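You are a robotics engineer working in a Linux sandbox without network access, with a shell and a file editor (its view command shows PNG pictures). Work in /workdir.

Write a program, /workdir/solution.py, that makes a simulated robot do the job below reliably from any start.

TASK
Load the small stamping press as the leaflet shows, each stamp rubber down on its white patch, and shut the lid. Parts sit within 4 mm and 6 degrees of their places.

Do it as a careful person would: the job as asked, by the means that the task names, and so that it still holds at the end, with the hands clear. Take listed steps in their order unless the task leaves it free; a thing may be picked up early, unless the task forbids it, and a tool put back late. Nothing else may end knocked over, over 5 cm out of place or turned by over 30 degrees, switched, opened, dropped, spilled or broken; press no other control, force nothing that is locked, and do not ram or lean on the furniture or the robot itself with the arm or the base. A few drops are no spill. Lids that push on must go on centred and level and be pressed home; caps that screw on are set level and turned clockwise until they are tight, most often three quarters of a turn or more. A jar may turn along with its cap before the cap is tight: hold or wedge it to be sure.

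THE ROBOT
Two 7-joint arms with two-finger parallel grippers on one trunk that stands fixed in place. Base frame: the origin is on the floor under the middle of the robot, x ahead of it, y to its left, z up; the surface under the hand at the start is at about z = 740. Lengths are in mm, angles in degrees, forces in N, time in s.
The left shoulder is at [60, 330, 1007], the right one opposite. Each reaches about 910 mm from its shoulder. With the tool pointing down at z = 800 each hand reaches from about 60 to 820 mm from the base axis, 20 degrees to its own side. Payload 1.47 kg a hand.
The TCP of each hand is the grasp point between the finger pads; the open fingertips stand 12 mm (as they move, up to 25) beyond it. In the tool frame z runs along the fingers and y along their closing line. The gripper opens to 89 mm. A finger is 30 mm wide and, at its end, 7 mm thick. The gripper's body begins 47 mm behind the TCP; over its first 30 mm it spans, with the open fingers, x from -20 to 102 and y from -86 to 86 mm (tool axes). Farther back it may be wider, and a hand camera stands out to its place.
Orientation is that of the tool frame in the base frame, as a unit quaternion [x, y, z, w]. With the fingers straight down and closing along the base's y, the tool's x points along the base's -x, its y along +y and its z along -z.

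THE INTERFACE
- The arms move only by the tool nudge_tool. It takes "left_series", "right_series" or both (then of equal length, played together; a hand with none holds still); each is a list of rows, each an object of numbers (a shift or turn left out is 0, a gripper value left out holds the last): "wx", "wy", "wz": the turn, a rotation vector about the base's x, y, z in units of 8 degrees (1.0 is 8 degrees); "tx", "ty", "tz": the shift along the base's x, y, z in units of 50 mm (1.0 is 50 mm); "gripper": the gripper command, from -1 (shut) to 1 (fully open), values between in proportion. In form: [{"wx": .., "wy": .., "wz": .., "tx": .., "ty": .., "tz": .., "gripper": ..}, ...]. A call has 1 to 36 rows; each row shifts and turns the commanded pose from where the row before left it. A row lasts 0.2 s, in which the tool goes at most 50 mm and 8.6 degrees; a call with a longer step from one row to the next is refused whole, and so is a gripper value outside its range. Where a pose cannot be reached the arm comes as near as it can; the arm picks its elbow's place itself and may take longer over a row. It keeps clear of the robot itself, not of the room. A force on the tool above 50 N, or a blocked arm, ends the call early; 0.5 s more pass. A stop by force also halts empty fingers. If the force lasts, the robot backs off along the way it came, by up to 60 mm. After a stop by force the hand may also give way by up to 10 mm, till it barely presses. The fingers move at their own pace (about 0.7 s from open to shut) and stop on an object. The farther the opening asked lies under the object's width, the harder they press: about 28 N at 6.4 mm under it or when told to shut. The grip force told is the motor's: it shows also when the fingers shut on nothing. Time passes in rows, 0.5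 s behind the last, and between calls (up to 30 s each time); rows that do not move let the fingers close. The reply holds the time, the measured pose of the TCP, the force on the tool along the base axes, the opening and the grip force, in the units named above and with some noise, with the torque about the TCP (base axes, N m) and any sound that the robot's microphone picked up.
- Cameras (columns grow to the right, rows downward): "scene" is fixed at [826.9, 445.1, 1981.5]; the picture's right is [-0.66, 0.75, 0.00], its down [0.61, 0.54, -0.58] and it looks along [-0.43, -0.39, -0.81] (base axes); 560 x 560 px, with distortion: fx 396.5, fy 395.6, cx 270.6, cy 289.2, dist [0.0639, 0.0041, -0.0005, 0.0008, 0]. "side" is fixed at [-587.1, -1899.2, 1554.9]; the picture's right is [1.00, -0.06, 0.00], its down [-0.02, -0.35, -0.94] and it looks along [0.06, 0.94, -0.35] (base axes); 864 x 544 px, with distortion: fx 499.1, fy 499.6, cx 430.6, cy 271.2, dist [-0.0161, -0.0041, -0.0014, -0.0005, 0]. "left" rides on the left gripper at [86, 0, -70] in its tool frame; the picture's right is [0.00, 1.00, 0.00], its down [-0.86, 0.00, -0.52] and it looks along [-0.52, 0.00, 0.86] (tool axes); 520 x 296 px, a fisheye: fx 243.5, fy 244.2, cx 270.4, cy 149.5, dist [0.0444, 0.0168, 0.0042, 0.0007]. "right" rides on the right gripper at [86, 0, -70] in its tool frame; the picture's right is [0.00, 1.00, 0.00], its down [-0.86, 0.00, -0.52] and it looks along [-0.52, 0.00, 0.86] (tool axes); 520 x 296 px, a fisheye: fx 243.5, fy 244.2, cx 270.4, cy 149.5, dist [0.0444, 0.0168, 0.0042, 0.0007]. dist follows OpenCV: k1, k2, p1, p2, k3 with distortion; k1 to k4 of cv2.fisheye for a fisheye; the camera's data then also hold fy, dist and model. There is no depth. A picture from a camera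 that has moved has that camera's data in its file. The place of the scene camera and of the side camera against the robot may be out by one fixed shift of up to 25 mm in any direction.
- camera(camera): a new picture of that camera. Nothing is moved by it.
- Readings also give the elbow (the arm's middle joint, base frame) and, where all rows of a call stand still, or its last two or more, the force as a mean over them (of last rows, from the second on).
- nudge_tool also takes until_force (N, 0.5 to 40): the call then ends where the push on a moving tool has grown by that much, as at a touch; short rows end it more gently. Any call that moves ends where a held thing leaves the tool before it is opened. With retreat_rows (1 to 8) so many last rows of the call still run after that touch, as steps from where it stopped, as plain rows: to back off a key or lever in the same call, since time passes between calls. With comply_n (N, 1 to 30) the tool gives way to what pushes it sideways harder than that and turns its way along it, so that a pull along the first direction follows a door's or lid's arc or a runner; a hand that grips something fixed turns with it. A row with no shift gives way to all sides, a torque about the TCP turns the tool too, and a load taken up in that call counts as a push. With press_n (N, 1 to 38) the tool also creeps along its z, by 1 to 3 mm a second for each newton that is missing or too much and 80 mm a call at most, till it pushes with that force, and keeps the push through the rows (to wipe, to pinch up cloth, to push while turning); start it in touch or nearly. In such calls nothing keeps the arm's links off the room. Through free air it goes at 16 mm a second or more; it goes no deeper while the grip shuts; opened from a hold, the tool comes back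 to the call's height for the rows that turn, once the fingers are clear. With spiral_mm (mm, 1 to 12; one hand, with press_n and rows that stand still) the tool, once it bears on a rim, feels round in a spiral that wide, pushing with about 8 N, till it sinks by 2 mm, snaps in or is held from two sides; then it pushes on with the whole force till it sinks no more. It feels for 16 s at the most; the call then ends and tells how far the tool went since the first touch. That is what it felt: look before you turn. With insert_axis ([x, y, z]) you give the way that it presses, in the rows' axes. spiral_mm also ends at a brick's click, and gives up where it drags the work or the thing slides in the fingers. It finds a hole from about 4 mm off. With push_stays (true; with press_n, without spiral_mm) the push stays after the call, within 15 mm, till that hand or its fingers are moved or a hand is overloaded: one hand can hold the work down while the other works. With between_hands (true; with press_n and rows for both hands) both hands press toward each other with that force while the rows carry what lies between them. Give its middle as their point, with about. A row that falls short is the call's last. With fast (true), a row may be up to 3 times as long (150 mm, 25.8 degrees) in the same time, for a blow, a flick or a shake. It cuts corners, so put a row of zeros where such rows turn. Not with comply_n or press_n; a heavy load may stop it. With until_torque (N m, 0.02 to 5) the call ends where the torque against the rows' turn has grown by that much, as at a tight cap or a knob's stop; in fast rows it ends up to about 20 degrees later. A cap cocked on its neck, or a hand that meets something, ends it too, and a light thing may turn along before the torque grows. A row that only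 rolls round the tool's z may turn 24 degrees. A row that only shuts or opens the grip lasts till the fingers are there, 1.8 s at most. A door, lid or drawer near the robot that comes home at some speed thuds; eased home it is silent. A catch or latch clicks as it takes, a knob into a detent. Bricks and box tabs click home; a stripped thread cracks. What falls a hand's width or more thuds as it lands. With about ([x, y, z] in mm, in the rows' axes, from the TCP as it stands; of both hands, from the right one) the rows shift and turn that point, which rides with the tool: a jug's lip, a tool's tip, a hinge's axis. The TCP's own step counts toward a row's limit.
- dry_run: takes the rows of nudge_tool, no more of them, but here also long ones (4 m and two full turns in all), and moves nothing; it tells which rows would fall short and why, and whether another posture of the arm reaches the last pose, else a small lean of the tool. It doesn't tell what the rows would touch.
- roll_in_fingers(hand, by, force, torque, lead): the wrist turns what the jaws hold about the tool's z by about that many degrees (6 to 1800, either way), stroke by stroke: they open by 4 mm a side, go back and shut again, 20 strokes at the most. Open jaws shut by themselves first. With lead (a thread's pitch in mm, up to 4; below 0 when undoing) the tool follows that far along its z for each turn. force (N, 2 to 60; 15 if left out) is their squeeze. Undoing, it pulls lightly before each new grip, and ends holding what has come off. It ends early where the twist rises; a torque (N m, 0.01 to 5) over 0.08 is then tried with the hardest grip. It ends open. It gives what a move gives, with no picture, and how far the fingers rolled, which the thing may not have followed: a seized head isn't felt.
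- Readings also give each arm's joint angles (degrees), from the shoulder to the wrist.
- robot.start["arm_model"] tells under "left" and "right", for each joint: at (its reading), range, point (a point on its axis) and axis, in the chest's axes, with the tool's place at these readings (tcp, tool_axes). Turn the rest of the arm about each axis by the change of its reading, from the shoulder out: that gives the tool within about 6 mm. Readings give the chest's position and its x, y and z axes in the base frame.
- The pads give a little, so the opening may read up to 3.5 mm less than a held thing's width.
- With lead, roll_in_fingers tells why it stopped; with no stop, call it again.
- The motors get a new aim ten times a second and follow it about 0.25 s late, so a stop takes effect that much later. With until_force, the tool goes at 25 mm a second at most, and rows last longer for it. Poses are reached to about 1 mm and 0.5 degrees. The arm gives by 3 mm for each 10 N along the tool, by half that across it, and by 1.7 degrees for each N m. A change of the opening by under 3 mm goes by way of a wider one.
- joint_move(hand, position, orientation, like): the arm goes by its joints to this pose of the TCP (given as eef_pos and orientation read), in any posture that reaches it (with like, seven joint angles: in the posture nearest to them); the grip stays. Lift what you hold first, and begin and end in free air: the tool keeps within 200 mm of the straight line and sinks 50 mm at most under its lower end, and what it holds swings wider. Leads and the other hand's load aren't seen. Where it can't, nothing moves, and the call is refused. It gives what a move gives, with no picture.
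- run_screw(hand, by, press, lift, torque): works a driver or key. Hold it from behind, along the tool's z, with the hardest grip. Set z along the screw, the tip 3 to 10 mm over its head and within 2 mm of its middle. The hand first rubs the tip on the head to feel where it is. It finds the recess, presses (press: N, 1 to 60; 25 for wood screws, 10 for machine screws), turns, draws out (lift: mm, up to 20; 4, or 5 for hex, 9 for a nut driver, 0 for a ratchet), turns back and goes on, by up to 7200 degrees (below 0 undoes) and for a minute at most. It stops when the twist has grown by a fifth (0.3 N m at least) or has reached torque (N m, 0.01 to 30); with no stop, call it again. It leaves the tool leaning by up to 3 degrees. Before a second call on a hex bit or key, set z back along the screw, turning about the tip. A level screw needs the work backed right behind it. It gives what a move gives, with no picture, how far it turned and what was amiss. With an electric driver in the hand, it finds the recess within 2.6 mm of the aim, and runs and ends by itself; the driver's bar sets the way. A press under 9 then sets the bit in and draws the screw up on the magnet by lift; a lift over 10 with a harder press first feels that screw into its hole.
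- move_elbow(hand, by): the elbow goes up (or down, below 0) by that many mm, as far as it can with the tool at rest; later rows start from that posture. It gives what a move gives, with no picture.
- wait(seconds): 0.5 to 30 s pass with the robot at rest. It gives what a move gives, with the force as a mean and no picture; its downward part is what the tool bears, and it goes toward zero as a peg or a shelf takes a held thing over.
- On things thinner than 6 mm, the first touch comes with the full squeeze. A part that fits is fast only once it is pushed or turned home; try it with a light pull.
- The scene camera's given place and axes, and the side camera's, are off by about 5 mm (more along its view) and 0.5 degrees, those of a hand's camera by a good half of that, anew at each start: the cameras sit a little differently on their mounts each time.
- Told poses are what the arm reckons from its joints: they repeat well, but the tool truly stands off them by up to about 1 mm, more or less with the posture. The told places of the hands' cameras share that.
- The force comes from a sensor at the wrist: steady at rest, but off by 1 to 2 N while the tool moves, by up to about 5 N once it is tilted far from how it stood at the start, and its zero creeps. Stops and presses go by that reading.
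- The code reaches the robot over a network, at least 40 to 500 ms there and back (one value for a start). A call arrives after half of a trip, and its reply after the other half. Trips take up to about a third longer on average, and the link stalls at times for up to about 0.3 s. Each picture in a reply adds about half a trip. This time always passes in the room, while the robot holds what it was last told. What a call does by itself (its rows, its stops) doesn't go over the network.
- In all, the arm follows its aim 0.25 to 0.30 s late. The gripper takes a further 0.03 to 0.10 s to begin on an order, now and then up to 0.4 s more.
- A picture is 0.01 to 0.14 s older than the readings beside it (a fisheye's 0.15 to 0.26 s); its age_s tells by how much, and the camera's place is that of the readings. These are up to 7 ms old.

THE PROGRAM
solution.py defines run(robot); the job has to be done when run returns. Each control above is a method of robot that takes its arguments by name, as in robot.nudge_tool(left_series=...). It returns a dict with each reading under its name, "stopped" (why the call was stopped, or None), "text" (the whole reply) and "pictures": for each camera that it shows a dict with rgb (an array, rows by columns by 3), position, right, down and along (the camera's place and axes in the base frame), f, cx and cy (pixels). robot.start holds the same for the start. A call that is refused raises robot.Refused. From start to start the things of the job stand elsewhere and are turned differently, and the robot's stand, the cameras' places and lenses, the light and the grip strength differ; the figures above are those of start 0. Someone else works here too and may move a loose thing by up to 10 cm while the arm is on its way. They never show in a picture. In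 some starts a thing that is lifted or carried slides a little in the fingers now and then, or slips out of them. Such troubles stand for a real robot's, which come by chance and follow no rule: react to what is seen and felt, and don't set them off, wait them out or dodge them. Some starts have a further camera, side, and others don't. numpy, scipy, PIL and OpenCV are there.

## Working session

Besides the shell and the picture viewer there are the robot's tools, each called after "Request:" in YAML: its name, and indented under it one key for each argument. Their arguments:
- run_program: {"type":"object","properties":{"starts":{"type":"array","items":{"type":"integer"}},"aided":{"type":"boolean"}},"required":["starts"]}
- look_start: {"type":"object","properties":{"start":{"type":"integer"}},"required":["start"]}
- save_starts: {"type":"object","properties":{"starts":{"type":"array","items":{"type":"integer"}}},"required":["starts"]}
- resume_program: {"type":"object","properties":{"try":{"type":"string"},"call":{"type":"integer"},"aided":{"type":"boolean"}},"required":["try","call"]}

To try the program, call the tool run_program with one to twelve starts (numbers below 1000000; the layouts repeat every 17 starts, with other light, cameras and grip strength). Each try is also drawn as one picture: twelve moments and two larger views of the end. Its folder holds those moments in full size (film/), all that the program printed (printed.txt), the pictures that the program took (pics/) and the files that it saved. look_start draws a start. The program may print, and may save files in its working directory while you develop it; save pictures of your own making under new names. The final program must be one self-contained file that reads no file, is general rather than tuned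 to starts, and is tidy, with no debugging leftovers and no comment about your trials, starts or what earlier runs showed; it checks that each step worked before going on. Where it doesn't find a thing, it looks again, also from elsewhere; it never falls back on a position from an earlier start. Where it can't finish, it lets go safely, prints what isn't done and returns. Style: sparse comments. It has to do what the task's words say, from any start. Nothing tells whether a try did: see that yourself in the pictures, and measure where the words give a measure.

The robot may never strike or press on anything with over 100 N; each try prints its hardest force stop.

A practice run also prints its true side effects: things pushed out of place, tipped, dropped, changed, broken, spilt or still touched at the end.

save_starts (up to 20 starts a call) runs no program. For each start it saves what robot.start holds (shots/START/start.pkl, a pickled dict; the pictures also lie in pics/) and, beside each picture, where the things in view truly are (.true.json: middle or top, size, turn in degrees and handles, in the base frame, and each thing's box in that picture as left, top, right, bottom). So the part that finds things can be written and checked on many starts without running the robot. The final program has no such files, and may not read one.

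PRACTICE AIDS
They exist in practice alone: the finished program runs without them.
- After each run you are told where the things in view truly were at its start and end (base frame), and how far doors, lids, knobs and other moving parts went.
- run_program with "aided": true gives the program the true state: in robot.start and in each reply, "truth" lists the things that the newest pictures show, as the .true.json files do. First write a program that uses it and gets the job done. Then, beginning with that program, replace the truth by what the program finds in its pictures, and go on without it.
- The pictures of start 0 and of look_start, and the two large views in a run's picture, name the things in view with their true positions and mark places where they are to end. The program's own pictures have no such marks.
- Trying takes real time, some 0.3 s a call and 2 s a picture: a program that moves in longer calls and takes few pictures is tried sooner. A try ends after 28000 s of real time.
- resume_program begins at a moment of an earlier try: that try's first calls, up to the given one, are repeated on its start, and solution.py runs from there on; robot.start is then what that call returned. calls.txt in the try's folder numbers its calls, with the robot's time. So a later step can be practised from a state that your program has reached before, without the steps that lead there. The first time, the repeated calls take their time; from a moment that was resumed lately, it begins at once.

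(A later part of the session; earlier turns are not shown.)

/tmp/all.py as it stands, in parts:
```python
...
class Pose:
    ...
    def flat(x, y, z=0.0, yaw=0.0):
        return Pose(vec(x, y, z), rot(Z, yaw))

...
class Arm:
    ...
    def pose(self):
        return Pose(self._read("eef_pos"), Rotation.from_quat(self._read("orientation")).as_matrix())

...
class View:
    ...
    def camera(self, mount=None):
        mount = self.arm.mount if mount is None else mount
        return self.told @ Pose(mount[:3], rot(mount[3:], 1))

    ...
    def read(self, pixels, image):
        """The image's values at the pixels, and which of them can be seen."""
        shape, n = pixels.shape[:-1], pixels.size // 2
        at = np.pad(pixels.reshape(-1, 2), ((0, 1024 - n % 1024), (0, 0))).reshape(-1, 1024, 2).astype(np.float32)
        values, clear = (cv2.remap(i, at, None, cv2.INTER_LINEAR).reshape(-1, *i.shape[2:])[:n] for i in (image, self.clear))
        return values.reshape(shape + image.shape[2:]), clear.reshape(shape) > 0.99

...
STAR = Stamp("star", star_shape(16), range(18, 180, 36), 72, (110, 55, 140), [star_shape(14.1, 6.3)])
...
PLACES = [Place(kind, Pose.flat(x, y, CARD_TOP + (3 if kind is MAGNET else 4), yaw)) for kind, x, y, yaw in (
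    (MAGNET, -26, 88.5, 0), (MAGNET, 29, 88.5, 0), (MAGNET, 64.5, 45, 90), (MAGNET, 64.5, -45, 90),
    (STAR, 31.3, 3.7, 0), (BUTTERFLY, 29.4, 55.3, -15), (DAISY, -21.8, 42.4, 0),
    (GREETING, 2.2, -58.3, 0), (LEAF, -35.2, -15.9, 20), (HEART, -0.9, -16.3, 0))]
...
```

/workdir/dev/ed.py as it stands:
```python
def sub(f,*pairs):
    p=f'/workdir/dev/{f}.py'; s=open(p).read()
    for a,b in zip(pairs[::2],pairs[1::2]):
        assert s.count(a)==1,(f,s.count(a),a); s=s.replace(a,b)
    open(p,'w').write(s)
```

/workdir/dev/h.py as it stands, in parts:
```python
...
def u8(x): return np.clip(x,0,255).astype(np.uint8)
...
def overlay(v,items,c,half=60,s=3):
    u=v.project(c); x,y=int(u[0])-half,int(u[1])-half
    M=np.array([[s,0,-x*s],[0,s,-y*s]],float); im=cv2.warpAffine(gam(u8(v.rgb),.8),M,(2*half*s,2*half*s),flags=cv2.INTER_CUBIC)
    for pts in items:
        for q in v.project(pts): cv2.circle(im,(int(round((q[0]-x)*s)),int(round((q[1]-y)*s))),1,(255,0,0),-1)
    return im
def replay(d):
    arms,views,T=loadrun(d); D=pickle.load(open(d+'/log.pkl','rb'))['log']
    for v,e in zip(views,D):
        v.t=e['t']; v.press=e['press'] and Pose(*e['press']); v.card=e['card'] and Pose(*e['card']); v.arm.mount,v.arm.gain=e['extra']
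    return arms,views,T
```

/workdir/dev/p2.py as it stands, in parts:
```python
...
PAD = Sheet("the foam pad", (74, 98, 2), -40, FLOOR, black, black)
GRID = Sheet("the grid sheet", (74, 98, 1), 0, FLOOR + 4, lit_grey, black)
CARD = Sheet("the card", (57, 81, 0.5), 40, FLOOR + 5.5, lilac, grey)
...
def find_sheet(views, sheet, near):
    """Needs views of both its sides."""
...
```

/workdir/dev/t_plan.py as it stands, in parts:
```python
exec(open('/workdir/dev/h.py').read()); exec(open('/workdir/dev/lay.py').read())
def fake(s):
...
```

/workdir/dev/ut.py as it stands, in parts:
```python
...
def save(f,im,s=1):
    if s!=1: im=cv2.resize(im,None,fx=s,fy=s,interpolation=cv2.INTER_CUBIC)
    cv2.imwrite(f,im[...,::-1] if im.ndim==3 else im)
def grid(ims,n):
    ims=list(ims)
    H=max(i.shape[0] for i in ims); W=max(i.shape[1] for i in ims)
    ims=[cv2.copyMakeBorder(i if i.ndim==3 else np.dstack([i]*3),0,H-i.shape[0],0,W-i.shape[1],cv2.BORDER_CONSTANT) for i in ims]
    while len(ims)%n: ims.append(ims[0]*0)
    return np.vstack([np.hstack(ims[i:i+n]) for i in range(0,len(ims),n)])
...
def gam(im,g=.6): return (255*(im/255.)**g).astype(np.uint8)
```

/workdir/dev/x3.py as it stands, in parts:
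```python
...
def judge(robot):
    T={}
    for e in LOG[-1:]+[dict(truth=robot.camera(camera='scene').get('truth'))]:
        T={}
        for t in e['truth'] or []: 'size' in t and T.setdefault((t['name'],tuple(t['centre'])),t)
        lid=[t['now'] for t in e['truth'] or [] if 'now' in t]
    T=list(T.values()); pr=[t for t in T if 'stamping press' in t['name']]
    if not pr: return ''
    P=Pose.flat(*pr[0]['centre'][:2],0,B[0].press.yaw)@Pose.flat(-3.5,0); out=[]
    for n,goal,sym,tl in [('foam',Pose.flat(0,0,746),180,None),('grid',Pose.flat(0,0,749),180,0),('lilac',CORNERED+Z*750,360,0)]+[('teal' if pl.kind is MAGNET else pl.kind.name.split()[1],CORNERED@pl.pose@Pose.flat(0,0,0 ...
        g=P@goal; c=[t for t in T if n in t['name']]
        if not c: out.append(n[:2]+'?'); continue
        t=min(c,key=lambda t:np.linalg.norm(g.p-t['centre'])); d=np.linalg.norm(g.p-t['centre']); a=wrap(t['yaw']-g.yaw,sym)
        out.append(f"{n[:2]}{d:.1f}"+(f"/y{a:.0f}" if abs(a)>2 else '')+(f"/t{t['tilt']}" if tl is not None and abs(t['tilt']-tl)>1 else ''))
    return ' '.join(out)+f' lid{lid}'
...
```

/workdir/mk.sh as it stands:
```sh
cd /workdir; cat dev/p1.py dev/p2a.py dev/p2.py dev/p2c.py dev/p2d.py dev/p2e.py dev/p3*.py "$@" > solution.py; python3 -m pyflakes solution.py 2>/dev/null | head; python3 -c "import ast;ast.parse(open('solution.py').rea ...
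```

```bash
cd /workdir && cat dev/p2c.py
```

```text
# ---------------------------------------------------------------- finding the stamps and magnets

def ellipse(x, y, a, b, turn=0.0):
    t = np.arange(0, 360, 10)
    return np.c_[a * cos(t), b * sin(t)] @ rot(Z, turn)[:2, :2].T + (x, y)


def bar(x0, y0, x1, y1, width):
    side = unit((y0 - y1, x1 - x0)) * width / 2
    return np.array([(x0, y0) + side, (x1, y1) + side, (x1, y1) - side, (x0, y0) - side])


def mirrored(*points):
    return np.array(list(points) + [(-x, y) for x, y in reversed(points) if x], float)


def paint(shapes, half, fine):
    """Fills polygons given in mm into a mask laid out like plane((0, 0), half, 1 / fine)."""
    mask = np.zeros([int(2 * h * fine) + 1 for h in half[::-1]], np.uint8)
    for shape in shapes:
        cv2.fillPoly(mask, [np.int32((shape + half) * fine * 16)], 1, shift=4)
    return mask


def contour_edges(mask, half, fine, height, spacing):
    edges = []
    for contour in cv2.findContours(mask, cv2.RETR_LIST, cv2.CHAIN_APPROX_NONE)[0]:
        points = np.c_[contour[:, 0] / fine - half, np.full(len(contour), height)]
        ahead, behind = np.roll(points, -fine // 2, 0) - points, points - np.roll(points, fine // 2, 0)
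        for i in range(0, len(points), int(spacing * fine)):
            if len(points) > 2 * fine and unit(ahead[i]) @ unit(behind[i]) > 0.85:
                along = unit(ahead[i] + behind[i])
                edges.append((points[i], along, np.cross(Z, along)))
    return np.array(edges)


class Kind:
    """A small part. Its frame is in its middle, with its top at z = 4 and its picture upright along y."""
    least_match, least_fit, rolls, tip_gap = 0.55, 0.55, (0,), 2.0

    def __init__(self, name, shape, grips, symmetry):
        self.name, self.shape, self.grips, self.symmetry = name, np.asarray(shape, float), grips, symmetry
        self.half = (int(np.linalg.norm(self.shape, axis=1).max()) + 5,) * 2

    def spot(self, view, near, radius, step):
        """Matches the part's top in a level cut through `near`. Returns (score, pose) pairs, best first."""
        n, size = int(self.half[0] / step), int(radius / step)
        values, seen = view.sample(plane(near, ((n + size) * step,) * 2, step, near[2] + 4), self.features(view))
        values = values.reshape(*seen.shape, -1)
        if not seen.any():
            return []
        values = np.where(seen[..., None], values - values[seen].mean(0), 0).astype(np.float32)
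        squares, yaws, scores = (values ** 2).sum(2), np.arange(0, self.symmetry, 7.5), []
        for yaw in yaws:
            turn = cv2.getRotationMatrix2D((8 * self.half[0],) * 2, -yaw, 1 / (8 * step))
            turn[:, 2] += n - 8 * self.half[0]
            layers = cv2.warpAffine(self.template(step), turn, (2 * n + 1,) * 2)
            weight = layers[..., -1] / layers[..., -1].sum()
            pattern = layers[..., :-1] - np.tensordot(weight, layers[..., :-1], 2)
            mean = cv2.filter2D(values, -1, weight).reshape(values.shape)
            spread = cv2.filter2D(squares, -1, weight) - (mean ** 2).sum(2)
            power = np.tensordot(weight, pattern ** 2, 2).sum()
            match = cv2.matchTemplate(values, pattern * weight[..., None], cv2.TM_CCORR)
            scores.append(match / np.sqrt(power * (np.maximum(spread[n:-n, n:-n], 0) + 0.04 * power)))
        best, which = np.max(scores, 0), np.argmax(scores, 0)
        peaks = np.argwhere((best > self.least_match) & (best == ndimage.maximum_filter(best, int(11 / step) | 1)))
        found = [(float(best[r, c]), Pose.flat(*(near[:2] + vec(c - size, r - size) * step), near[2], yaws[which[r, c]]))
                 for r, c in peaks if seen[r + n, c + n]]
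        return sorted(found, key=lambda f: -f[0])

    def like(self, pose, other):
        """The pose that looks the same as `pose` and is turned least from `other`."""
        turn = wrap(other.yaw - pose.yaw)
        return pose @ Pose.flat(0, 0, 0, turn - wrap(turn, self.symmetry))

    @staticmethod
    def doubt(views, pose):
        return 0.0


class Stamp(Kind):
    def __init__(self, name, shape, grips, symmetry, colour, ink, white=()):
        super().__init__(f"the {name} stamp", shape, grips, symmetry)
        self.colour = vec(*colour)
        self.body = paint([self.shape], self.half, 8)
        self.ink = paint(ink, self.half, 8) & ~paint(white, self.half, 8)
        self.edges = [contour_edges(mask, self.half[0], 8, 4, 1.5) for mask in (self.body, self.ink)]
        self.patch = contour_edges(paint([1.06 * self.shape], self.half, 8), self.half[0], 8, -4, 2)

    @staticmethod
    def features(view):
        return np.dstack([view.logs.mean(2), 1.5 * view.hue])

    @cache
    def template(self, step):
        rgb = np.where(self.ink[..., None], self.colour, np.where(self.body[..., None], vec(215, 212, 200), vec(150, 120, 90)))
        logs = np.log(cv2.GaussianBlur(rgb, (0, 0), 5 * step) + 12)
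        weight = cv2.dilate(self.body, cv2.getStructuringElement(cv2.MORPH_ELLIPSE, (25, 25)))
        return np.dstack([logs.mean(2), 1.5 * (logs[..., ::2] - logs[..., 1:2]), weight]).astype(np.float32)

    def marks(self, view, pose, reach):
        white = view.rgb.min(2)
        return [find_edges(view, pose, self.edges[0], white, reach, 8),
                find_edges(view, pose, self.edges[1], -white, reach, 8)]

    def patch_marks(self, view, pose, reach):
        return [find_edges(view, pose, self.patch, -view.hue.min(-1), reach, 0.03)]


class Magnet(Kind):
    least_match, rolls, tip_gap = 0.5, (0, 90, -90), 3.0

    @staticmethod
    def features(view):
        red, _, blue = np.moveaxis(view.rgb * view.arm.gain, 2, 0)
        return (np.maximum(blue - red, 0) / 60).astype(np.float32)

    @cache
    def template(self, step):
        body = paint([self.shape * (1, 0.75)], self.half, 8)
        weight = cv2.dilate(body, cv2.getStructuringElement(cv2.MORPH_ELLIPSE, (81, 81)))
        return np.dstack([cv2.GaussianBlur(body.astype(np.float32), (0, 0), 12), weight]).astype(np.float32)

    def marks(self, view, pose, reach):
        """Only the teal face that points up shows clearly."""
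        side = np.sign(pose.R[2, 1])
        edges = (outline((19.7, 5.75, 4), Z * 100, 1.5) if abs(pose.R[2, 1]) < 0.7
                 else outline((19.7, 6, 2.3), Y * side * 100, 1.5, Z * 1.5))
        return [find_edges(view, pose, edges, self.features(view), reach, 0.1)]

    @staticmethod
    def doubt(views, pose):
        """How far the upright faces of a magnet on its side differ from teal top and bare metal underside."""
        total = 0.0
        for view in views:
            sight = unit(view.camera().p - pose.p) @ pose.R[:, 2]
            if abs(pose.R[2, 1]) > 0.7 and abs(sight) > 0.15:
                hue, _ = view.sample(pose @ plane((0, 0), (16, 2), 2, 4 * np.sign(sight)), view.hue)
                total += np.sign(sight) * (ramp(hue[..., 0], -0.3, 0.0).mean() - 0.5) * 0.2
        return total


def heart_shape():
    t = np.arange(0, 360, 6)
    return 0.69 * np.c_[16 * sin(t) ** 3, 13 * cos(t) - 5 * cos(2 * t) - 2 * cos(3 * t) - cos(4 * t)] + (0, 1.7)


def star_shape(*radii):
    t = 90 + np.arange(0, 360, 72 // len(radii))
    return np.c_[cos(t), sin(t)] * np.tile(radii, 5)[:, None]


def thank_you():
    stems = [(-27.2, -4.7, 3), (-22.5, -4.7, 4.7), (-18.6, -4.7, 1.4), (-15.8, -4.4, -1.6), (-12.2, -4.7, 1.2),
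             (-8.4, -4.7, 1.9), (-4.5, -4.7, 1.4), (-0.8, -4.7, 4.7), (16.7, -3.6, 0.8), (20.3, -3.6, 0.8),
             (23.7, -4.2, 1.9), (27.7, -4.7, 1.9)]
    strokes = [(-28.5, 1.4, -25, 1.4, 0.9), (-22, 1, -19, 1.4, 1), (-16, 1.3, -12.5, 1.5, 0.9), (-16, -1.4, -12, -1.1, 0.8),
               (-16, -4.4, -12, -4.2, 0.8), (-8, 1, -5, 1.4, 1), (0, -1.6, 3.5, 1.7, 0.9), (1.2, -1.2, 4, -4.7, 1.7),
               (9.6, 1.9, 12.3, -4.2, 1.7), (14.6, 1.9, 11, -6.8, 0.9), (17, 1.5, 20, 1.5, 0.9),
               (17, -4.3, 20, -4.3, 0.9), (24, -4.3, 27, -3.8, 1)]
    return [bar(x, low, x, high, 1.8) for x, low, high in stems] + [bar(*s) for s in strokes]


STAR = Stamp("star", star_shape(16), range(18, 180, 36), 72, (110, 55, 140), [star_shape(14.1, 6.3)])
BUTTERFLY = Stamp("butterfly", mirrored((16.9, 13), (17, 2), (11, -13)), (90,), 360, (55, 90, 165),
                  [ellipse(s * x, y, r, r) for s in (-1, 1) for x, y, r in ((7.4, 4.6, 6.8), (5.6, -4.9, 5.1))])
DAISY = Stamp("daisy", ellipse(0, 0, 20, 20), range(0, 180, 30), 45, (195, 120, 35),
              [ellipse(11.7 * cos(t), 11.7 * sin(t), 6.3, 4.2, t) for t in range(0, 360, 45)] + [ellipse(0, 0, 9, 9)],
              [np.r_[ellipse(0, 0, 5.6, 5.6)[[*range(36), 0]], ellipse(0, 0, 4.1, 4.1)[[*range(36), 0]]]])
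GREETING = Stamp("greeting", mirrored((33, 9), (33, -9)), (90,), 360, (35, 35, 35), thank_you())
LEAF = Stamp("leaf", mirrored((0, 20), (7, 12), (10, 0), (7, -12), (0, -20)), (14, 166), 180, (55, 115, 55),
             [ellipse(0, 0, 7.5, 17.4)], [bar(0, -18, 0, 18, 1), bar(-8, 0, 8, 0, 0.8)])
HEART = Stamp("heart", mirrored((8, 12.5), (13, 6.3), (10.7, -2.8), (0, -12.5)), (90,), 360, (185, 45, 75), [heart_shape()])
MAGNET = Magnet("a magnet", mirrored((20, 6), (20, -6)), (90, 0), 180)


def crossing(views, points):
    """Where the lines of sight to the points come nearest each other, and how near."""
    eyes = [view.camera().p for view in views]
    across = [np.eye(3) - np.outer(d, d) for d in (unit(point - eye) for point, eye in zip(points, eyes))]
    middle = np.linalg.solve(sum(across), sum(a @ eye for a, eye in zip(across, eyes)))
    return middle, 2 * np.linalg.norm(across[0] @ (middle - eyes[0]))


def locate(views, kind, guess, radius):
    """The part's full pose from two close views, or None."""
    pairs = []
    for (s, a), (t, b) in itertools.product(*(kind.spot(view, guess.p, radius, 1.25)[:4] for view in views)):
        top, gap = crossing(views, [a.p + 4 * Z, b.p + 4 * Z])
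        if gap < 7 and TABLE - 6 < top[2] < TABLE + 40 and abs(wrap(a.yaw - b.yaw, min(kind.symmetry, 180))) < 25:
            pairs.append((s + t - np.linalg.norm(top - guess.p) / 100, Pose(top - 4 * Z, (a if s > t else b).R)))
    for _, pose in sorted(pairs, key=lambda f: -f[0])[:3]:
        starts = [pose @ Pose(np.zeros(3), rot(Z, turn)) for turn in ((0, 180) if kind is GREETING else (0,))]
        starts += [pose @ Pose(vec(0, np.sign(roll) * 1.5, -2), rot(X, roll)) for roll in kind.rolls if roll]
        fits = [fit_marks(views, start, kind.marks, (5, 5, 6, 1 if kind is MAGNET else 10, 12, 10), (8, 4, 2, 2))
                for start in starts]
        pose, share = max(fits, key=lambda f: f[1] - kind.doubt(views, f[0]))
        if share > kind.least_fit:
            return kind.like(pose, guess), share
    return None
```

```bash
cd /workdir && python3 - <<'E'
exec(open('/workdir/dev/ed.py').read())
sub('x3',"CORNERED@pl.pose@Pose.flat(0,0,0,180)","CORNERED@pl.pose@Pose.flat(0,1.53*(pl.kind is STAR),0,180)")
exec(open('/workdir/dev/h.py').read())
arms,views,T=replay('runs/019_start37')
vs=[v for v in views if 680<v.t<690 or 950<v.t<962]
print([(v.tag,v.t) for v in vs])
ims=[overlay(v,[],v.press@v.card@PLACES[4].pose.p,30,7) for v in vs]
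save('v/a.png',grid(ims,3))
E
sh mk.sh dev/x3.py
```

```text
[('fill', 684.7), ('fill', 954.3), ('look_over', 957.7), ('look_over', 960.9)]
```

View /workdir/v/a.png

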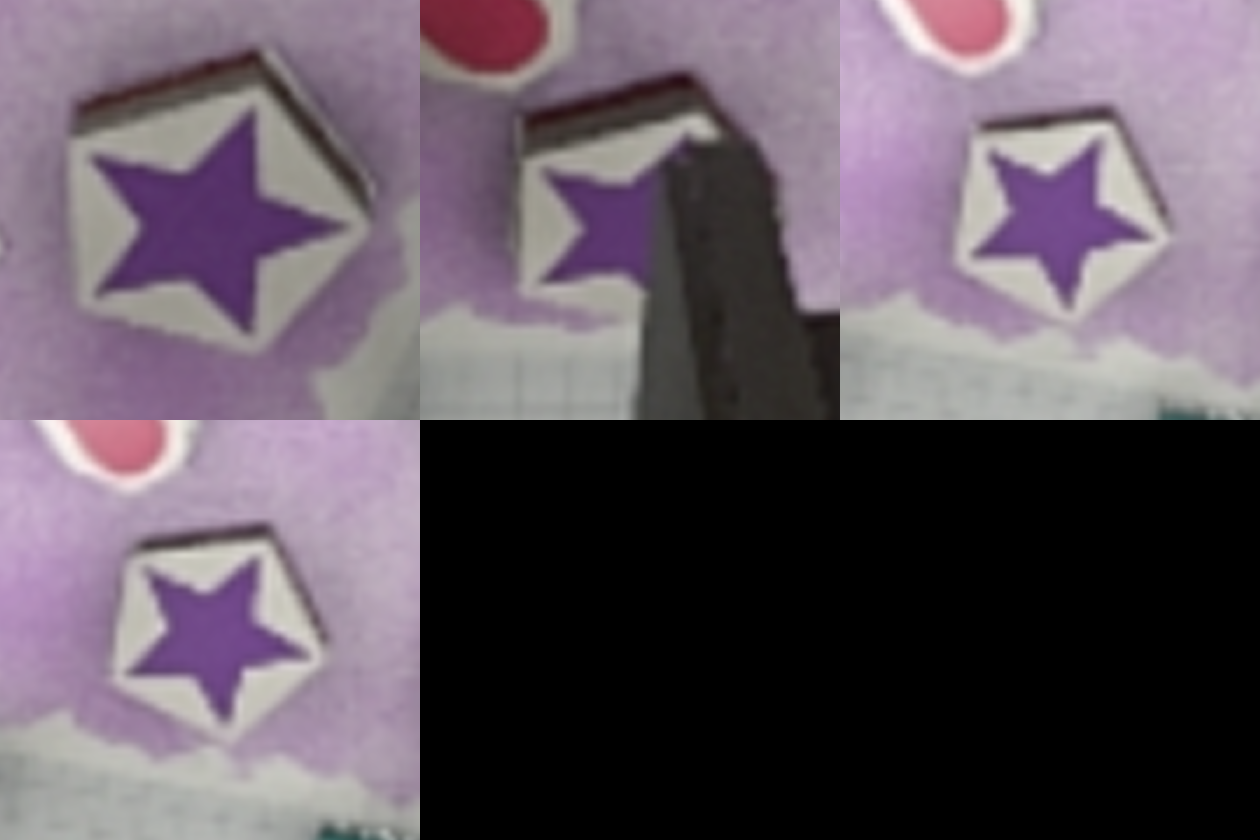

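Request:
run_program:
  starts: [36,39,41,44,48,49]
  aided: true

```text
start 36: the program ran to its end; ended at 1676 s after 865 calls; force stops 0; side effects: none; picture: runs/022_start36/film.png
truly, at the start (base frame, mm): small stamping press middle [616.0, -41.0, 749.0], turned 89.0 degrees; daisy rubber stamp middle [695.0, 362.0, 752.0], turned 90.0 degrees; butterfly rubber stamp middle [695.0, 298.0, 752.0], turned 90.0 degrees; star rubber stamp middle [696.0, 234.0, 752.0], turned 90.0 degrees; leaf rubber stamp middle [628.0, 370.0, 752.0], turned 90.0 degrees; heart rubber stamp middle [627.0, 322.0, 752.0], turned 90.0 degrees; greeting rubber stamp middle [628.0, 248.0, 752.0], turned 90.0 degrees; teal magnet middle [712.0, 426.0, 744.0], turned -147.0 degrees; teal magnet middle [764.0, 394.0, 744.0], turned 95.0 degrees; teal magnet middle [779.0, 452.0, 744.0], turned -35.0 degrees; teal magnet middle [459.0, 56.0, 744.0], turned 54.0 degrees; lilac card panel middle [601.0, -278.0, 803.0], turned -108.0 degrees; magnetic grid sheet middle [589.0, -317.0, 820.0], turned -108.0 degrees; thick foam pad middle [577.0, -355.0, 820.0], turned 72.0 degrees; sheet holder middle [589.0, -317.0, 756.0], turned -108.0 degrees
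truly, at the end (base frame, mm): small stamping press middle [614.0, -41.0, 749.0], turned 90.0 degrees; daisy rubber stamp middle [589.0, -85.0, 754.0], turned 180.0 degrees; butterfly rubber stamp middle [576.0, -34.0, 754.0], turned -104.0 degrees; star rubber stamp middle [626.0, -31.0, 754.0], turned -90.0 degrees; leaf rubber stamp middle [646.0, -98.0, 754.0], turned 111.0 degrees; heart rubber stamp middle [648.0, -64.0, 754.0], turned -90.0 degrees; greeting rubber stamp middle [690.0, -59.0, 754.0], turned -89.0 degrees; teal magnet middle [587.0, 2.0, 753.0], turned 180.0 degrees; teal magnet middle [544.0, -33.0, 753.0], turned 90.0 degrees; teal magnet middle [543.0, -89.0, 753.0], turned -90.0 degrees; teal magnet middle [676.0, 1.0, 753.0], turned 0.0 degrees; lilac card panel middle [632.0, -63.0, 750.0], turned 90.0 degrees; magnetic grid sheet middle [614.0, -45.0, 749.0], turned 90.0 degrees; thick foam pad middle [613.0, -45.0, 746.0], turned 90.0 degrees; small press lid middle [614.0, -46.0, 761.0], turned to -0.2 degrees (shut 0.0, open 178.0); press leaflet middle [850.0, 46.0, 873.0], turned -90.0 degrees
truly, parts that move: small press lid turns from 0 (shut) to 178 (open) degrees: 178 at the start, -0.2 to 178 on the way, -0.2 at the end
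The press is loaded and shut.
fo1.1 gr0.5 li0.5 te0.8 te0.9 te0.3 te1.5 st0.8 bu1.1 da1.0 gr1.2 le2.1 he0.8 lid[-0.2] 450miss 604miss 686miss 700miss

start 39: the program ran to its end; ended at 116 s after 91 calls; force stops 0; side effects: none; picture: runs/022_start39/film.png
truly, at the start (base frame, mm): small stamping press middle [678.0, -73.0, 749.0], turned -90.0 degrees; daisy rubber stamp middle [745.0, 262.0, 752.0], turned 90.0 degrees; butterfly rubber stamp middle [745.0, 198.0, 752.0], turned 90.0 degrees; star rubber stamp middle [746.0, 134.0, 752.0], turned 90.0 degrees; leaf rubber stamp middle [678.0, 270.0, 752.0], turned 90.0 degrees; heart rubber stamp middle [677.0, 222.0, 752.0], turned 90.0 degrees; greeting rubber stamp middle [678.0, 148.0, 752.0], turned 90.0 degrees; teal magnet middle [707.0, 355.0, 744.0], turned -148.0 degrees; teal magnet middle [523.0, 306.0, 744.0], turned -122.0 degrees; teal magnet middle [800.0, 170.0, 746.0], turned -96.0 degrees; teal magnet middle [552.0, 90.0, 751.0], turned 95.0 degrees; lilac card panel middle [639.0, -412.0, 803.0], turned -78.0 degrees; magnetic grid sheet middle [648.0, -451.0, 820.0], turned -78.0 degrees; thick foam pad middle [657.0, -490.0, 820.0], turned 102.0 degrees; stamp board middle [660.0, 200.0, 744.0], turned -90.0 degrees; small press lid middle [678.0, -262.0, 760.0], turned to 178.0 degrees (shut 0.0, open 178.0)
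truly, at the end (base frame, mm): small stamping press middle [678.0, -73.0, 749.0], turned -90.0 degrees; daisy rubber stamp middle [745.0, 262.0, 752.0], turned 90.0 degrees; butterfly rubber stamp middle [745.0, 198.0, 752.0], turned 90.0 degrees; star rubber stamp middle [746.0, 134.0, 752.0], turned 90.0 degrees; leaf rubber stamp middle [678.0, 270.0, 752.0], turned 90.0 degrees; heart rubber stamp middle [677.0, 222.0, 752.0], turned 90.0 degrees; greeting rubber stamp middle [678.0, 148.0, 752.0], turned 90.0 degrees; teal magnet middle [523.0, 306.0, 744.0], turned -122.0 degrees; teal magnet middle [800.0, 170.0, 746.0], turned -96.0 degrees; teal magnet middle [552.0, 90.0, 751.0], turned 95.0 degrees; lilac card panel middle [639.0, -412.0, 803.0], turned -78.0 degrees; magnetic grid sheet middle [648.0, -451.0, 820.0], turned -78.0 degrees; thick foam pad middle [657.0, -490.0, 820.0], turned 102.0 degrees; purple napkin middle [673.0, -635.0, 764.0], its own corners [[611.0, -567.0, 744.0], [608.0, -681.0, 744.0], [733.0, -676.0, 744.0], [696.0, -608.0, 788.0]], 30% lying open; sheet holder middle [648.0, -451.0, 756.0], turned -78.0 degrees; small press lid middle [678.0, -262.0, 760.0], turned to 178.0 degrees (shut 0.0, open 178.0)
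truly, parts that move: small press lid turns from 0 (shut) to 178 (open) degrees: 178 at the start, 178 to 178 on the way, 178 at the end
Not done: foam pad, grid sheet, card, magnets, stamps, shutting the lid (the foam pad is not to be seen in its holder).
fo427.5/y11 gr389.2/y11/t90 li364.7/y11/t90 te201.5/y-7/t90 te254.8/y-7/t90 te256.7/y-86/t19 te216.5/y-86/t19 st231.5 bu279.9/y14 da294.5 gr216.9 le288.9/y-21 he275.2 lid[178.0]

start 41: the program ran to its end; ended at 1315 s after 884 calls; force stops 0; side effects: none; picture: runs/022_start41/film.png
truly, at the start (base frame, mm): small stamping press middle [608.0, -35.0, 749.0], turned 171.0 degrees; daisy rubber stamp middle [695.0, 412.0, 752.0], turned 90.0 degrees; butterfly rubber stamp middle [695.0, 348.0, 752.0], turned 90.0 degrees; star rubber stamp middle [697.0, 284.0, 752.0], turned 90.0 degrees; leaf rubber stamp middle [628.0, 420.0, 752.0], turned 90.0 degrees; heart rubber stamp middle [628.0, 372.0, 752.0], turned 90.0 degrees; greeting rubber stamp middle [628.0, 298.0, 752.0], turned 90.0 degrees; teal magnet middle [525.0, 260.0, 752.0], turned -170.0 degrees; teal magnet middle [384.0, 363.0, 744.0], turned -1.0 degrees; teal magnet middle [450.0, 225.0, 744.0], turned 91.0 degrees; teal magnet middle [452.0, 85.0, 744.0], turned 56.0 degrees; lilac card panel middle [598.0, -253.0, 803.0], turned -77.0 degrees; magnetic grid sheet middle [606.0, -292.0, 820.0], turned -77.0 degrees; thick foam pad middle [615.0, -331.0, 820.0], turned 103.0 degrees; small press lid middle [421.0, -5.0, 760.0], turned to 178.0 degrees (shut 0.0, open 178.0); stamp board middle [610.0, 350.0, 744.0], turned -90.0 degrees
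truly, at the end (base frame, mm): small stamping press middle [608.0, -34.0, 749.0], turned 171.0 degrees; daisy rubber stamp middle [647.0, -66.0, 754.0], turned -99.0 degrees; butterfly rubber stamp middle [594.0, -70.0, 754.0], turned -24.0 degrees; star rubber stamp middle [599.0, -19.0, 754.0], turned -81.0 degrees; leaf rubber stamp middle [668.0, -10.0, 754.0], turned 11.0 degrees; heart rubber stamp middle [634.0, -4.0, 754.0], turned -9.0 degrees; greeting rubber stamp middle [637.0, 37.0, 754.0], turned -9.0 degrees; teal magnet middle [643.0, -112.0, 753.0], turned 171.0 degrees; teal magnet middle [576.0, 33.0, 753.0], turned 81.0 degrees; teal magnet middle [588.0, -106.0, 753.0], turned 171.0 degrees; teal magnet middle [562.0, -54.0, 753.0], turned 81.0 degrees; lilac card panel middle [632.0, -21.0, 750.0], turned 171.0 degrees; magnetic grid sheet middle [611.0, -36.0, 749.0], turned 171.0 degrees; thick foam pad middle [612.0, -35.0, 746.0], turned 171.0 degrees; small press lid middle [613.0, -35.0, 761.0], turned to -0.2 degrees (shut 0.0, open 178.0); press leaflet middle [860.0, 78.0, 873.0], turned -89.0 degrees
truly, parts that move: small press lid turns from 0 (shut) to 178 (open) degrees: 178 at the start, -0.2 to 178 on the way, -0.2 at the end; brown carton back wall turns from 90 (shut) to 0 (open) degrees: 178 at the start, 178 to 178 on the way, 178 at the end
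The press is loaded and shut.
fo0.7 gr1.5 li1.5 te1.5 te3.9 te0.7 te2.0 st1.6 bu0.7 da1.3 gr2.3 le1.5 he1.5 lid[-0.2] 378miss 916lost 920miss 1146lost 1147miss

start 44: the program ran to its end; ended at 1665 s after 815 calls; force stops 0; side effects: none; picture: runs/022_start44/film.png
truly, at the start (base frame, mm): small stamping press middle [406.0, 0.0, 749.0], turned 79.0 degrees; daisy rubber stamp middle [695.0, 412.0, 752.0], turned 90.0 degrees; butterfly rubber stamp middle [695.0, 348.0, 752.0], turned 90.0 degrees; star rubber stamp middle [696.0, 284.0, 752.0], turned 90.0 degrees; leaf rubber stamp middle [628.0, 420.0, 752.0], turned 90.0 degrees; heart rubber stamp middle [627.0, 372.0, 752.0], turned 90.0 degrees; greeting rubber stamp middle [628.0, 298.0, 752.0], turned 90.0 degrees; teal magnet middle [446.0, 206.0, 744.0], turned -30.0 degrees; teal magnet middle [755.0, 360.0, 744.0], turned -135.0 degrees; teal magnet middle [460.0, 282.0, 744.0], turned -84.0 degrees; teal magnet middle [384.0, 310.0, 744.0], turned 97.0 degrees; lilac card panel middle [579.0, -231.0, 803.0], turned -114.0 degrees; magnetic grid sheet middle [562.0, -268.0, 820.0], turned -114.0 degrees; thick foam pad middle [546.0, -304.0, 820.0], turned 66.0 degrees; small press lid middle [441.0, 187.0, 760.0], turned to 178.0 degrees (shut 0.0, open 178.0); sheet holder middle [562.0, -268.0, 756.0], turned -114.0 degrees
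truly, at the end (base frame, mm): small stamping press middle [406.0, 1.0, 749.0], turned 80.0 degrees; daisy rubber stamp middle [374.0, -38.0, 754.0], turned -100.0 degrees; butterfly rubber stamp middle [370.0, 13.0, 754.0], turned -114.0 degrees; star rubber stamp middle [419.0, 7.0, 754.0], turned -99.0 degrees; leaf rubber stamp middle [430.0, -61.0, 754.0], turned -79.0 degrees; heart rubber stamp middle [436.0, -29.0, 754.0], turned -100.0 degrees; greeting rubber stamp middle [477.0, -32.0, 754.0], turned -99.0 degrees; teal magnet middle [385.0, 47.0, 753.0], turned -9.0 degrees; teal magnet middle [328.0, -32.0, 753.0], turned -100.0 degrees; teal magnet middle [473.0, 32.0, 753.0], turned -10.0 degrees; teal magnet middle [338.0, 22.0, 753.0], turned 80.0 degrees; lilac card panel middle [419.0, -23.0, 750.0], turned 80.0 degrees; magnetic grid sheet middle [405.0, -3.0, 749.0], turned 80.0 degrees; thick foam pad middle [405.0, -2.0, 746.0], turned 80.0 degrees; small press lid middle [405.0, -4.0, 761.0], turned to -0.2 degrees (shut 0.0, open 178.0); sheet holder middle [562.0, -268.0, 756.0], turned -114.0 degrees
truly, parts that move: small press lid turns from 0 (shut) to 178 (open) degrees: 178 at the start, -0.5 to 178 on the way, -0.2 at the end
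The press is loaded and shut.
fo0.6 gr0.7 li1.1 te1.9 te1.7 te2.0 te2.5 st2.0 bu2.2 da0.8 gr1.4 le0.5 he2.1 lid[-0.2] 446miss

start 48: the program ran to its end; ended at 1072 s after 709 calls; force stops 0; side effects: none; picture: runs/022_start48/film.png
truly, at the start (base frame, mm): small stamping press middle [517.0, -57.0, 749.0], turned 106.0 degrees; daisy rubber stamp middle [695.0, 362.0, 752.0], turned 90.0 degrees; butterfly rubber stamp middle [695.0, 298.0, 752.0], turned 90.0 degrees; star rubber stamp middle [696.0, 234.0, 752.0], turned 90.0 degrees; leaf rubber stamp middle [628.0, 370.0, 752.0], turned 90.0 degrees; heart rubber stamp middle [627.0, 322.0, 752.0], turned 90.0 degrees; greeting rubber stamp middle [628.0, 248.0, 752.0], turned 90.0 degrees; teal magnet middle [432.0, 222.0, 744.0], turned 162.0 degrees; teal magnet middle [757.0, 316.0, 744.0], turned -126.0 degrees; teal magnet middle [552.0, 287.0, 752.0], turned -168.0 degrees; teal magnet middle [489.0, 284.0, 752.0], turned 50.0 degrees; lilac card panel middle [579.0, -277.0, 803.0], turned -90.0 degrees; magnetic grid sheet middle [578.0, -317.0, 820.0], turned -90.0 degrees; thick foam pad middle [578.0, -357.0, 820.0], turned 90.0 degrees; stamp board middle [610.0, 300.0, 744.0], turned -90.0 degrees; sheet holder middle [578.0, -317.0, 756.0], turned -90.0 degrees
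truly, at the end (base frame, mm): small stamping press middle [517.0, -57.0, 749.0], turned 106.0 degrees; daisy rubber stamp middle [695.0, 362.0, 752.0], turned 90.0 degrees; butterfly rubber stamp middle [695.0, 298.0, 752.0], turned 90.0 degrees; star rubber stamp middle [696.0, 234.0, 752.0], turned 90.0 degrees; leaf rubber stamp middle [628.0, 370.0, 752.0], turned 90.0 degrees; heart rubber stamp middle [627.0, 322.0, 752.0], turned 90.0 degrees; greeting rubber stamp middle [628.0, 248.0, 752.0], turned 90.0 degrees; teal magnet middle [432.0, 222.0, 744.0], turned 162.0 degrees; teal magnet middle [448.0, -68.0, 753.0], turned -73.0 degrees; teal magnet middle [478.0, -24.0, 753.0], turned -164.0 degrees; teal magnet middle [463.0, -122.0, 753.0], turned 106.0 degrees; lilac card panel middle [540.0, -72.0, 750.0], turned 106.0 degrees; magnetic grid sheet middle [519.0, -60.0, 749.0], turned 106.0 degrees; thick foam pad middle [518.0, -59.0, 746.0], turned 106.0 degrees; press leaflet middle [904.0, 67.0, 873.0], turned -90.0 degrees; stamp board middle [610.0, 300.0, 744.0], turned -90.0 degrees
truly, parts that move: small press lid turns from 0 (shut) to 178 (open) degrees: 178 at the start, 178 to 178 on the way, 178 at the end
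Not done: magnets, stamps, shutting the lid (the left arm was stopped on its way: stopped (left hand): the held thing left the tool; the commanded pose is now the measured one).
fo1.4 gr1.1 li0.6 te0.6 te1.9 te1.2 te91.1 st325.6/y20 bu418.1/y179 da504.3/y-16 gr303.8/y164 le396.5/y-36/t0 he397.2/y164 lid[] 184miss 414miss 487lost 490miss 804miss 843miss

start 49: the program ran to its end; ended at 1258 s after 726 calls; force stops 0; side effects: none; picture: runs/022_start49/film.png
truly, at the start (base frame, mm): small stamping press middle [562.0, -157.0, 749.0], turned 82.0 degrees; daisy rubber stamp middle [695.0, 262.0, 752.0], turned 90.0 degrees; butterfly rubber stamp middle [695.0, 198.0, 752.0], turned 90.0 degrees; star rubber stamp middle [696.0, 134.0, 752.0], turned 90.0 degrees; leaf rubber stamp middle [628.0, 270.0, 752.0], turned 90.0 degrees; heart rubber stamp middle [627.0, 222.0, 752.0], turned 90.0 degrees; greeting rubber stamp middle [628.0, 148.0, 752.0], turned 90.0 degrees; teal magnet middle [801.0, 213.0, 744.0], turned -4.0 degrees; teal magnet middle [538.0, 250.0, 752.0], turned -36.0 degrees; teal magnet middle [698.0, 320.0, 749.0], turned -60.0 degrees; teal magnet middle [467.0, 241.0, 746.0], turned -100.0 degrees; lilac card panel middle [596.0, -393.0, 803.0], turned -81.0 degrees; magnetic grid sheet middle [602.0, -433.0, 820.0], turned -81.0 degrees; thick foam pad middle [608.0, -472.0, 820.0], turned 99.0 degrees; stamp board middle [610.0, 200.0, 744.0], turned -90.0 degrees; small press lid middle [589.0, 31.0, 760.0], turned to 178.0 degrees (shut 0.0, open 178.0)
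truly, at the end (base frame, mm): small stamping press middle [564.0, -156.0, 749.0], turned 81.0 degrees; daisy rubber stamp middle [533.0, -195.0, 754.0], turned -99.0 degrees; butterfly rubber stamp middle [528.0, -144.0, 754.0], turned -114.0 degrees; star rubber stamp middle [577.0, -148.0, 754.0], turned -100.0 degrees; leaf rubber stamp middle [588.0, -216.0, 754.0], turned 100.0 degrees; heart rubber stamp middle [594.0, -184.0, 754.0], turned -100.0 degrees; greeting rubber stamp middle [635.0, -187.0, 754.0], turned -99.0 degrees; teal magnet middle [544.0, -110.0, 753.0], turned -9.0 degrees; teal magnet middle [487.0, -192.0, 753.0], turned -100.0 degrees; teal magnet middle [495.0, -137.0, 753.0], turned -100.0 degrees; teal magnet middle [631.0, -124.0, 753.0], turned 171.0 degrees; lilac card panel middle [578.0, -180.0, 750.0], turned 81.0 degrees; magnetic grid sheet middle [563.0, -160.0, 749.0], turned 81.0 degrees; thick foam pad middle [563.0, -159.0, 746.0], turned 81.0 degrees; small press lid middle [563.0, -161.0, 761.0], turned to -0.2 degrees (shut 0.0, open 178.0); press leaflet middle [860.0, -81.0, 873.0], turned -93.0 degrees
truly, parts that move: small press lid turns from 0 (shut) to 178 (open) degrees: 178 at the start, -0.2 to 178 on the way, -0.2 at the end; brown carton left bottom flap turns from 90 (shut) to 0 (open) degrees: 0 at the start, 0 to 0 on the way, 0 at the end; brown carton left top flap turns from 90 (shut) to 0 (open) degrees: 0 at the start, 0 to 0 on the way, 0 at the end
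The press is loaded and shut.
fo0.6 gr0.7 li0.3 te1.0 te0.8 te1.1 te2.3 st1.3 bu2.1 da0.5 gr1.3 le1.6 he0.4 lid[-0.2]
```

```bash
cd /workdir; cat runs/022_start39/trace.txt | cut -c1-200; awk '$1>=770' runs/022_start48/trace.txt | grep -v " track \| refit " | cut -c1-230 | head -70
```

```text
END fo427.5/y11 gr389.2/y11/t90 li364.7/y11/t90 te201.5/y-7/t90 te254.8/y-7/t90 te256.7/y-86/t19 te216.5/y-86/t19 st231.5 bu279.9/y14 da294.5 gr216.9 le288.9/y-21 he275.2 lid[178.0]
770 around [580. 430.] [('e sta', 0.93, 696.0, 234.0), ('e gre', 0.9, 628.0, 250.0), ('e lea', 0.88, 628.0, 372.0), ('e hea', 0.94, 628.0, 323.0), ('e sta', 0.57, 490.0, -130.0), ('magne', 0.5, 412.0, 230.0), ('e dai', 0.95, 696.0
783 inspect a magnet None  l o17.2
790 inspect a magnet None  l o17.2
798 inspect a magnet [433.4 212.6 768.4] -173 [-0.4 -0.1  0.9] 0.69  l o17.2
804 miss a magnet is no longer there 
810 inspect a magnet None  l o21.2
816 inspect a magnet None  l o21.2
824 inspect a magnet [438.  212.9 769.7] -162 [ 0.  -0.1  1. ] 0.64  l o21.2
839 down -0.10 12 21 0.00  l o21.2
843 miss the fingers got no hold of a magnet 
849 inspect a magnet None  l o20.8
856 inspect a magnet None  l o20.8
863 inspect a magnet None  l o20.8
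866 around [438.  212.9] [('e sta', 0.93, 696.0, 234.0), ('e gre', 0.9, 628.0, 250.0), ('e hea', 0.94, 628.0, 323.0), ('e sta', 0.57, 490.0, -130.0), ('e dai', 0.95, 696.0, 362.0), ('magne', 0.53, 359.0, 225.0), ('e lea', 0.91, 62
879 inspect a magnet None  l o20.8
886 inspect a magnet None  l o20.8
894 inspect a magnet None  l o20.8
898 around [518.3 -60.5] [('e sta', 0.93, 696.0, 234.0), ('e gre', 0.9, 628.0, 250.0), ('e hea', 0.94, 628.0, 323.0), ('e sta', 0.57, 490.0, -130.0), ('e dai', 0.95, 696.0, 362.0), ('e lea', 0.91, 629.0, 372.0), ('magne', 0.59, 44
914 inspect a magnet None  r o49.7
920 inspect a magnet None  r o49.7
926 inspect a magnet None  r o49.7
932 inspect a magnet None  r o49.7
938 inspect a magnet None  r o49.7
944 inspect a magnet None  r o49.7
951 inspect a magnet None  r o49.7
957 inspect a magnet None  r o49.7
963 inspect a magnet None  r o49.7
968 around [620. 220.] [('e gre', 0.9, 628.0, 250.0), ('e hea', 0.94, 628.0, 323.0), ('e sta', 0.57, 490.0, -130.0), ('e dai', 0.95, 696.0, 362.0), ('e lea', 0.91, 629.0, 372.0), ('magne', 0.64, 574.0, 171.0), ('e sta', 0.94, 695.
985 inspect a magnet None  l o20.8
991 inspect a magnet None  l o20.8
998 inspect a magnet None  l o20.8
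1003 around [580. 430.] [('e gre', 0.9, 628.0, 250.0), ('e hea', 0.94, 628.0, 323.0), ('e sta', 0.57, 490.0, -130.0), ('e dai', 0.95, 696.0, 362.0), ('e lea', 0.91, 629.0, 372.0), ('e sta', 0.94, 695.0, 236.0), ('magne', 0.5, 416.
1017 inspect a magnet None  l o20.8
1025 inspect a magnet None  l o20.8
1035 inspect a magnet None  l o20.8
1042 around [420. 280.] [('e gre', 0.9, 628.0, 250.0), ('e sta', 0.57, 490.0, -130.0), ('e dai', 0.95, 696.0, 362.0), ('e lea', 0.91, 629.0, 372.0), ('e sta', 0.94, 695.0, 236.0), ('e hea', 0.95, 630.0, 324.0)]  l o20.8
1052 around [720.  60.] [('e gre', 0.9, 628.0, 250.0), ('e dai', 0.95, 696.0, 362.0), ('e lea', 0.91, 629.0, 372.0), ('e sta', 0.94, 695.0, 236.0), ('e hea', 0.95, 630.0, 324.0), ('magne', 0.59, 580.0, 139.0), ('magne', 0.55, 862.
1052 inspect a magnet None 
1052 inspect a magnet None 
1067 inspect a magnet None  l o22.4
1069 STOP joint_move stopped (left hand): the held thing left the tool; the commanded pose is now the measured one
END fo1.4 gr1.1 li0.6 te0.6 te1.9 te1.2 te91.1 st325.6/y20 bu418.1/y179 da504.3/y-16 gr303.8/y164 le396.5/y-36/t0 he397.2/y164 lid[]
```

```bash
cd /workdir && cat > /tmp/a.py <<'E'
exec(open('/workdir/dev/h.py').read())
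arms,views,T=replay('runs/022_start39')
print([(v.tag,round(v.t),v.camera().p.round().tolist()) for v in views if v.tag in('see','survey')])
ov=[v for v in views if v.tag in('survey') and v.arm.side=='right'][1:4]
for s in (PAD,GRID,CARD):
    p=find_sheet(ov,s,ov[1].camera().p); print(s.name,p and p.p)
vs=ov+[v for v in views if v.tag=='see'][:6]
save('v/a.png',grid([gam(u8(v.rgb),.75) for v in vs],3))
E
python3 /tmp/a.py
```

```text
[('survey', 0, [353.0, 147.0, 1128.0]), ('survey', 0, [351.0, -153.0, 1126.0]), ('survey', 8, [601.0, -170.0, 1119.0]), ('survey', 10, [601.0, -370.0, 1128.0]), ('survey', 16, [599.0, -600.0, 1140.0]), ('survey', 23, [581.0, 151.0, 1103.0]), ('survey', 29, [560.0, 400.0, 1090.0]), ('see', 78, [632.0, -388.0, 1085.0]), ('see', 80, [616.0, -490.0, 1084.0]), ('see', 83, [626.0, -356.0, 1144.0]), ('see', 85, [577.0, -489.0, 1144.0]), ('see', 89, [610.0, -290.0, 1124.0]), ('see', 92, [639.0, -413.0, 1124.0]), ('see', 94, [582.0, -515.0, 1124.0]), ('see', 98, [646.0, -446.0, 1124.0]), ('see', 101, [589.0, -201.0, 1144.0]), ('see', 103, [621.0, -335.0, 1144.0]), ('see', 106, [606.0, -445.0, 1144.0]), ('see', 110, [582.0, -512.0, 1144.0]), ('see', 113, [631.0, -379.0, 1104.0]), ('see', 116, [617.0, -492.0, 1105.0])]
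the foam pad [ 655.78 -490.14  821.36]
the grid sheet [ 647.5  -451.49  819.27]
the card [ 638.03 -413.69  803.44]
```

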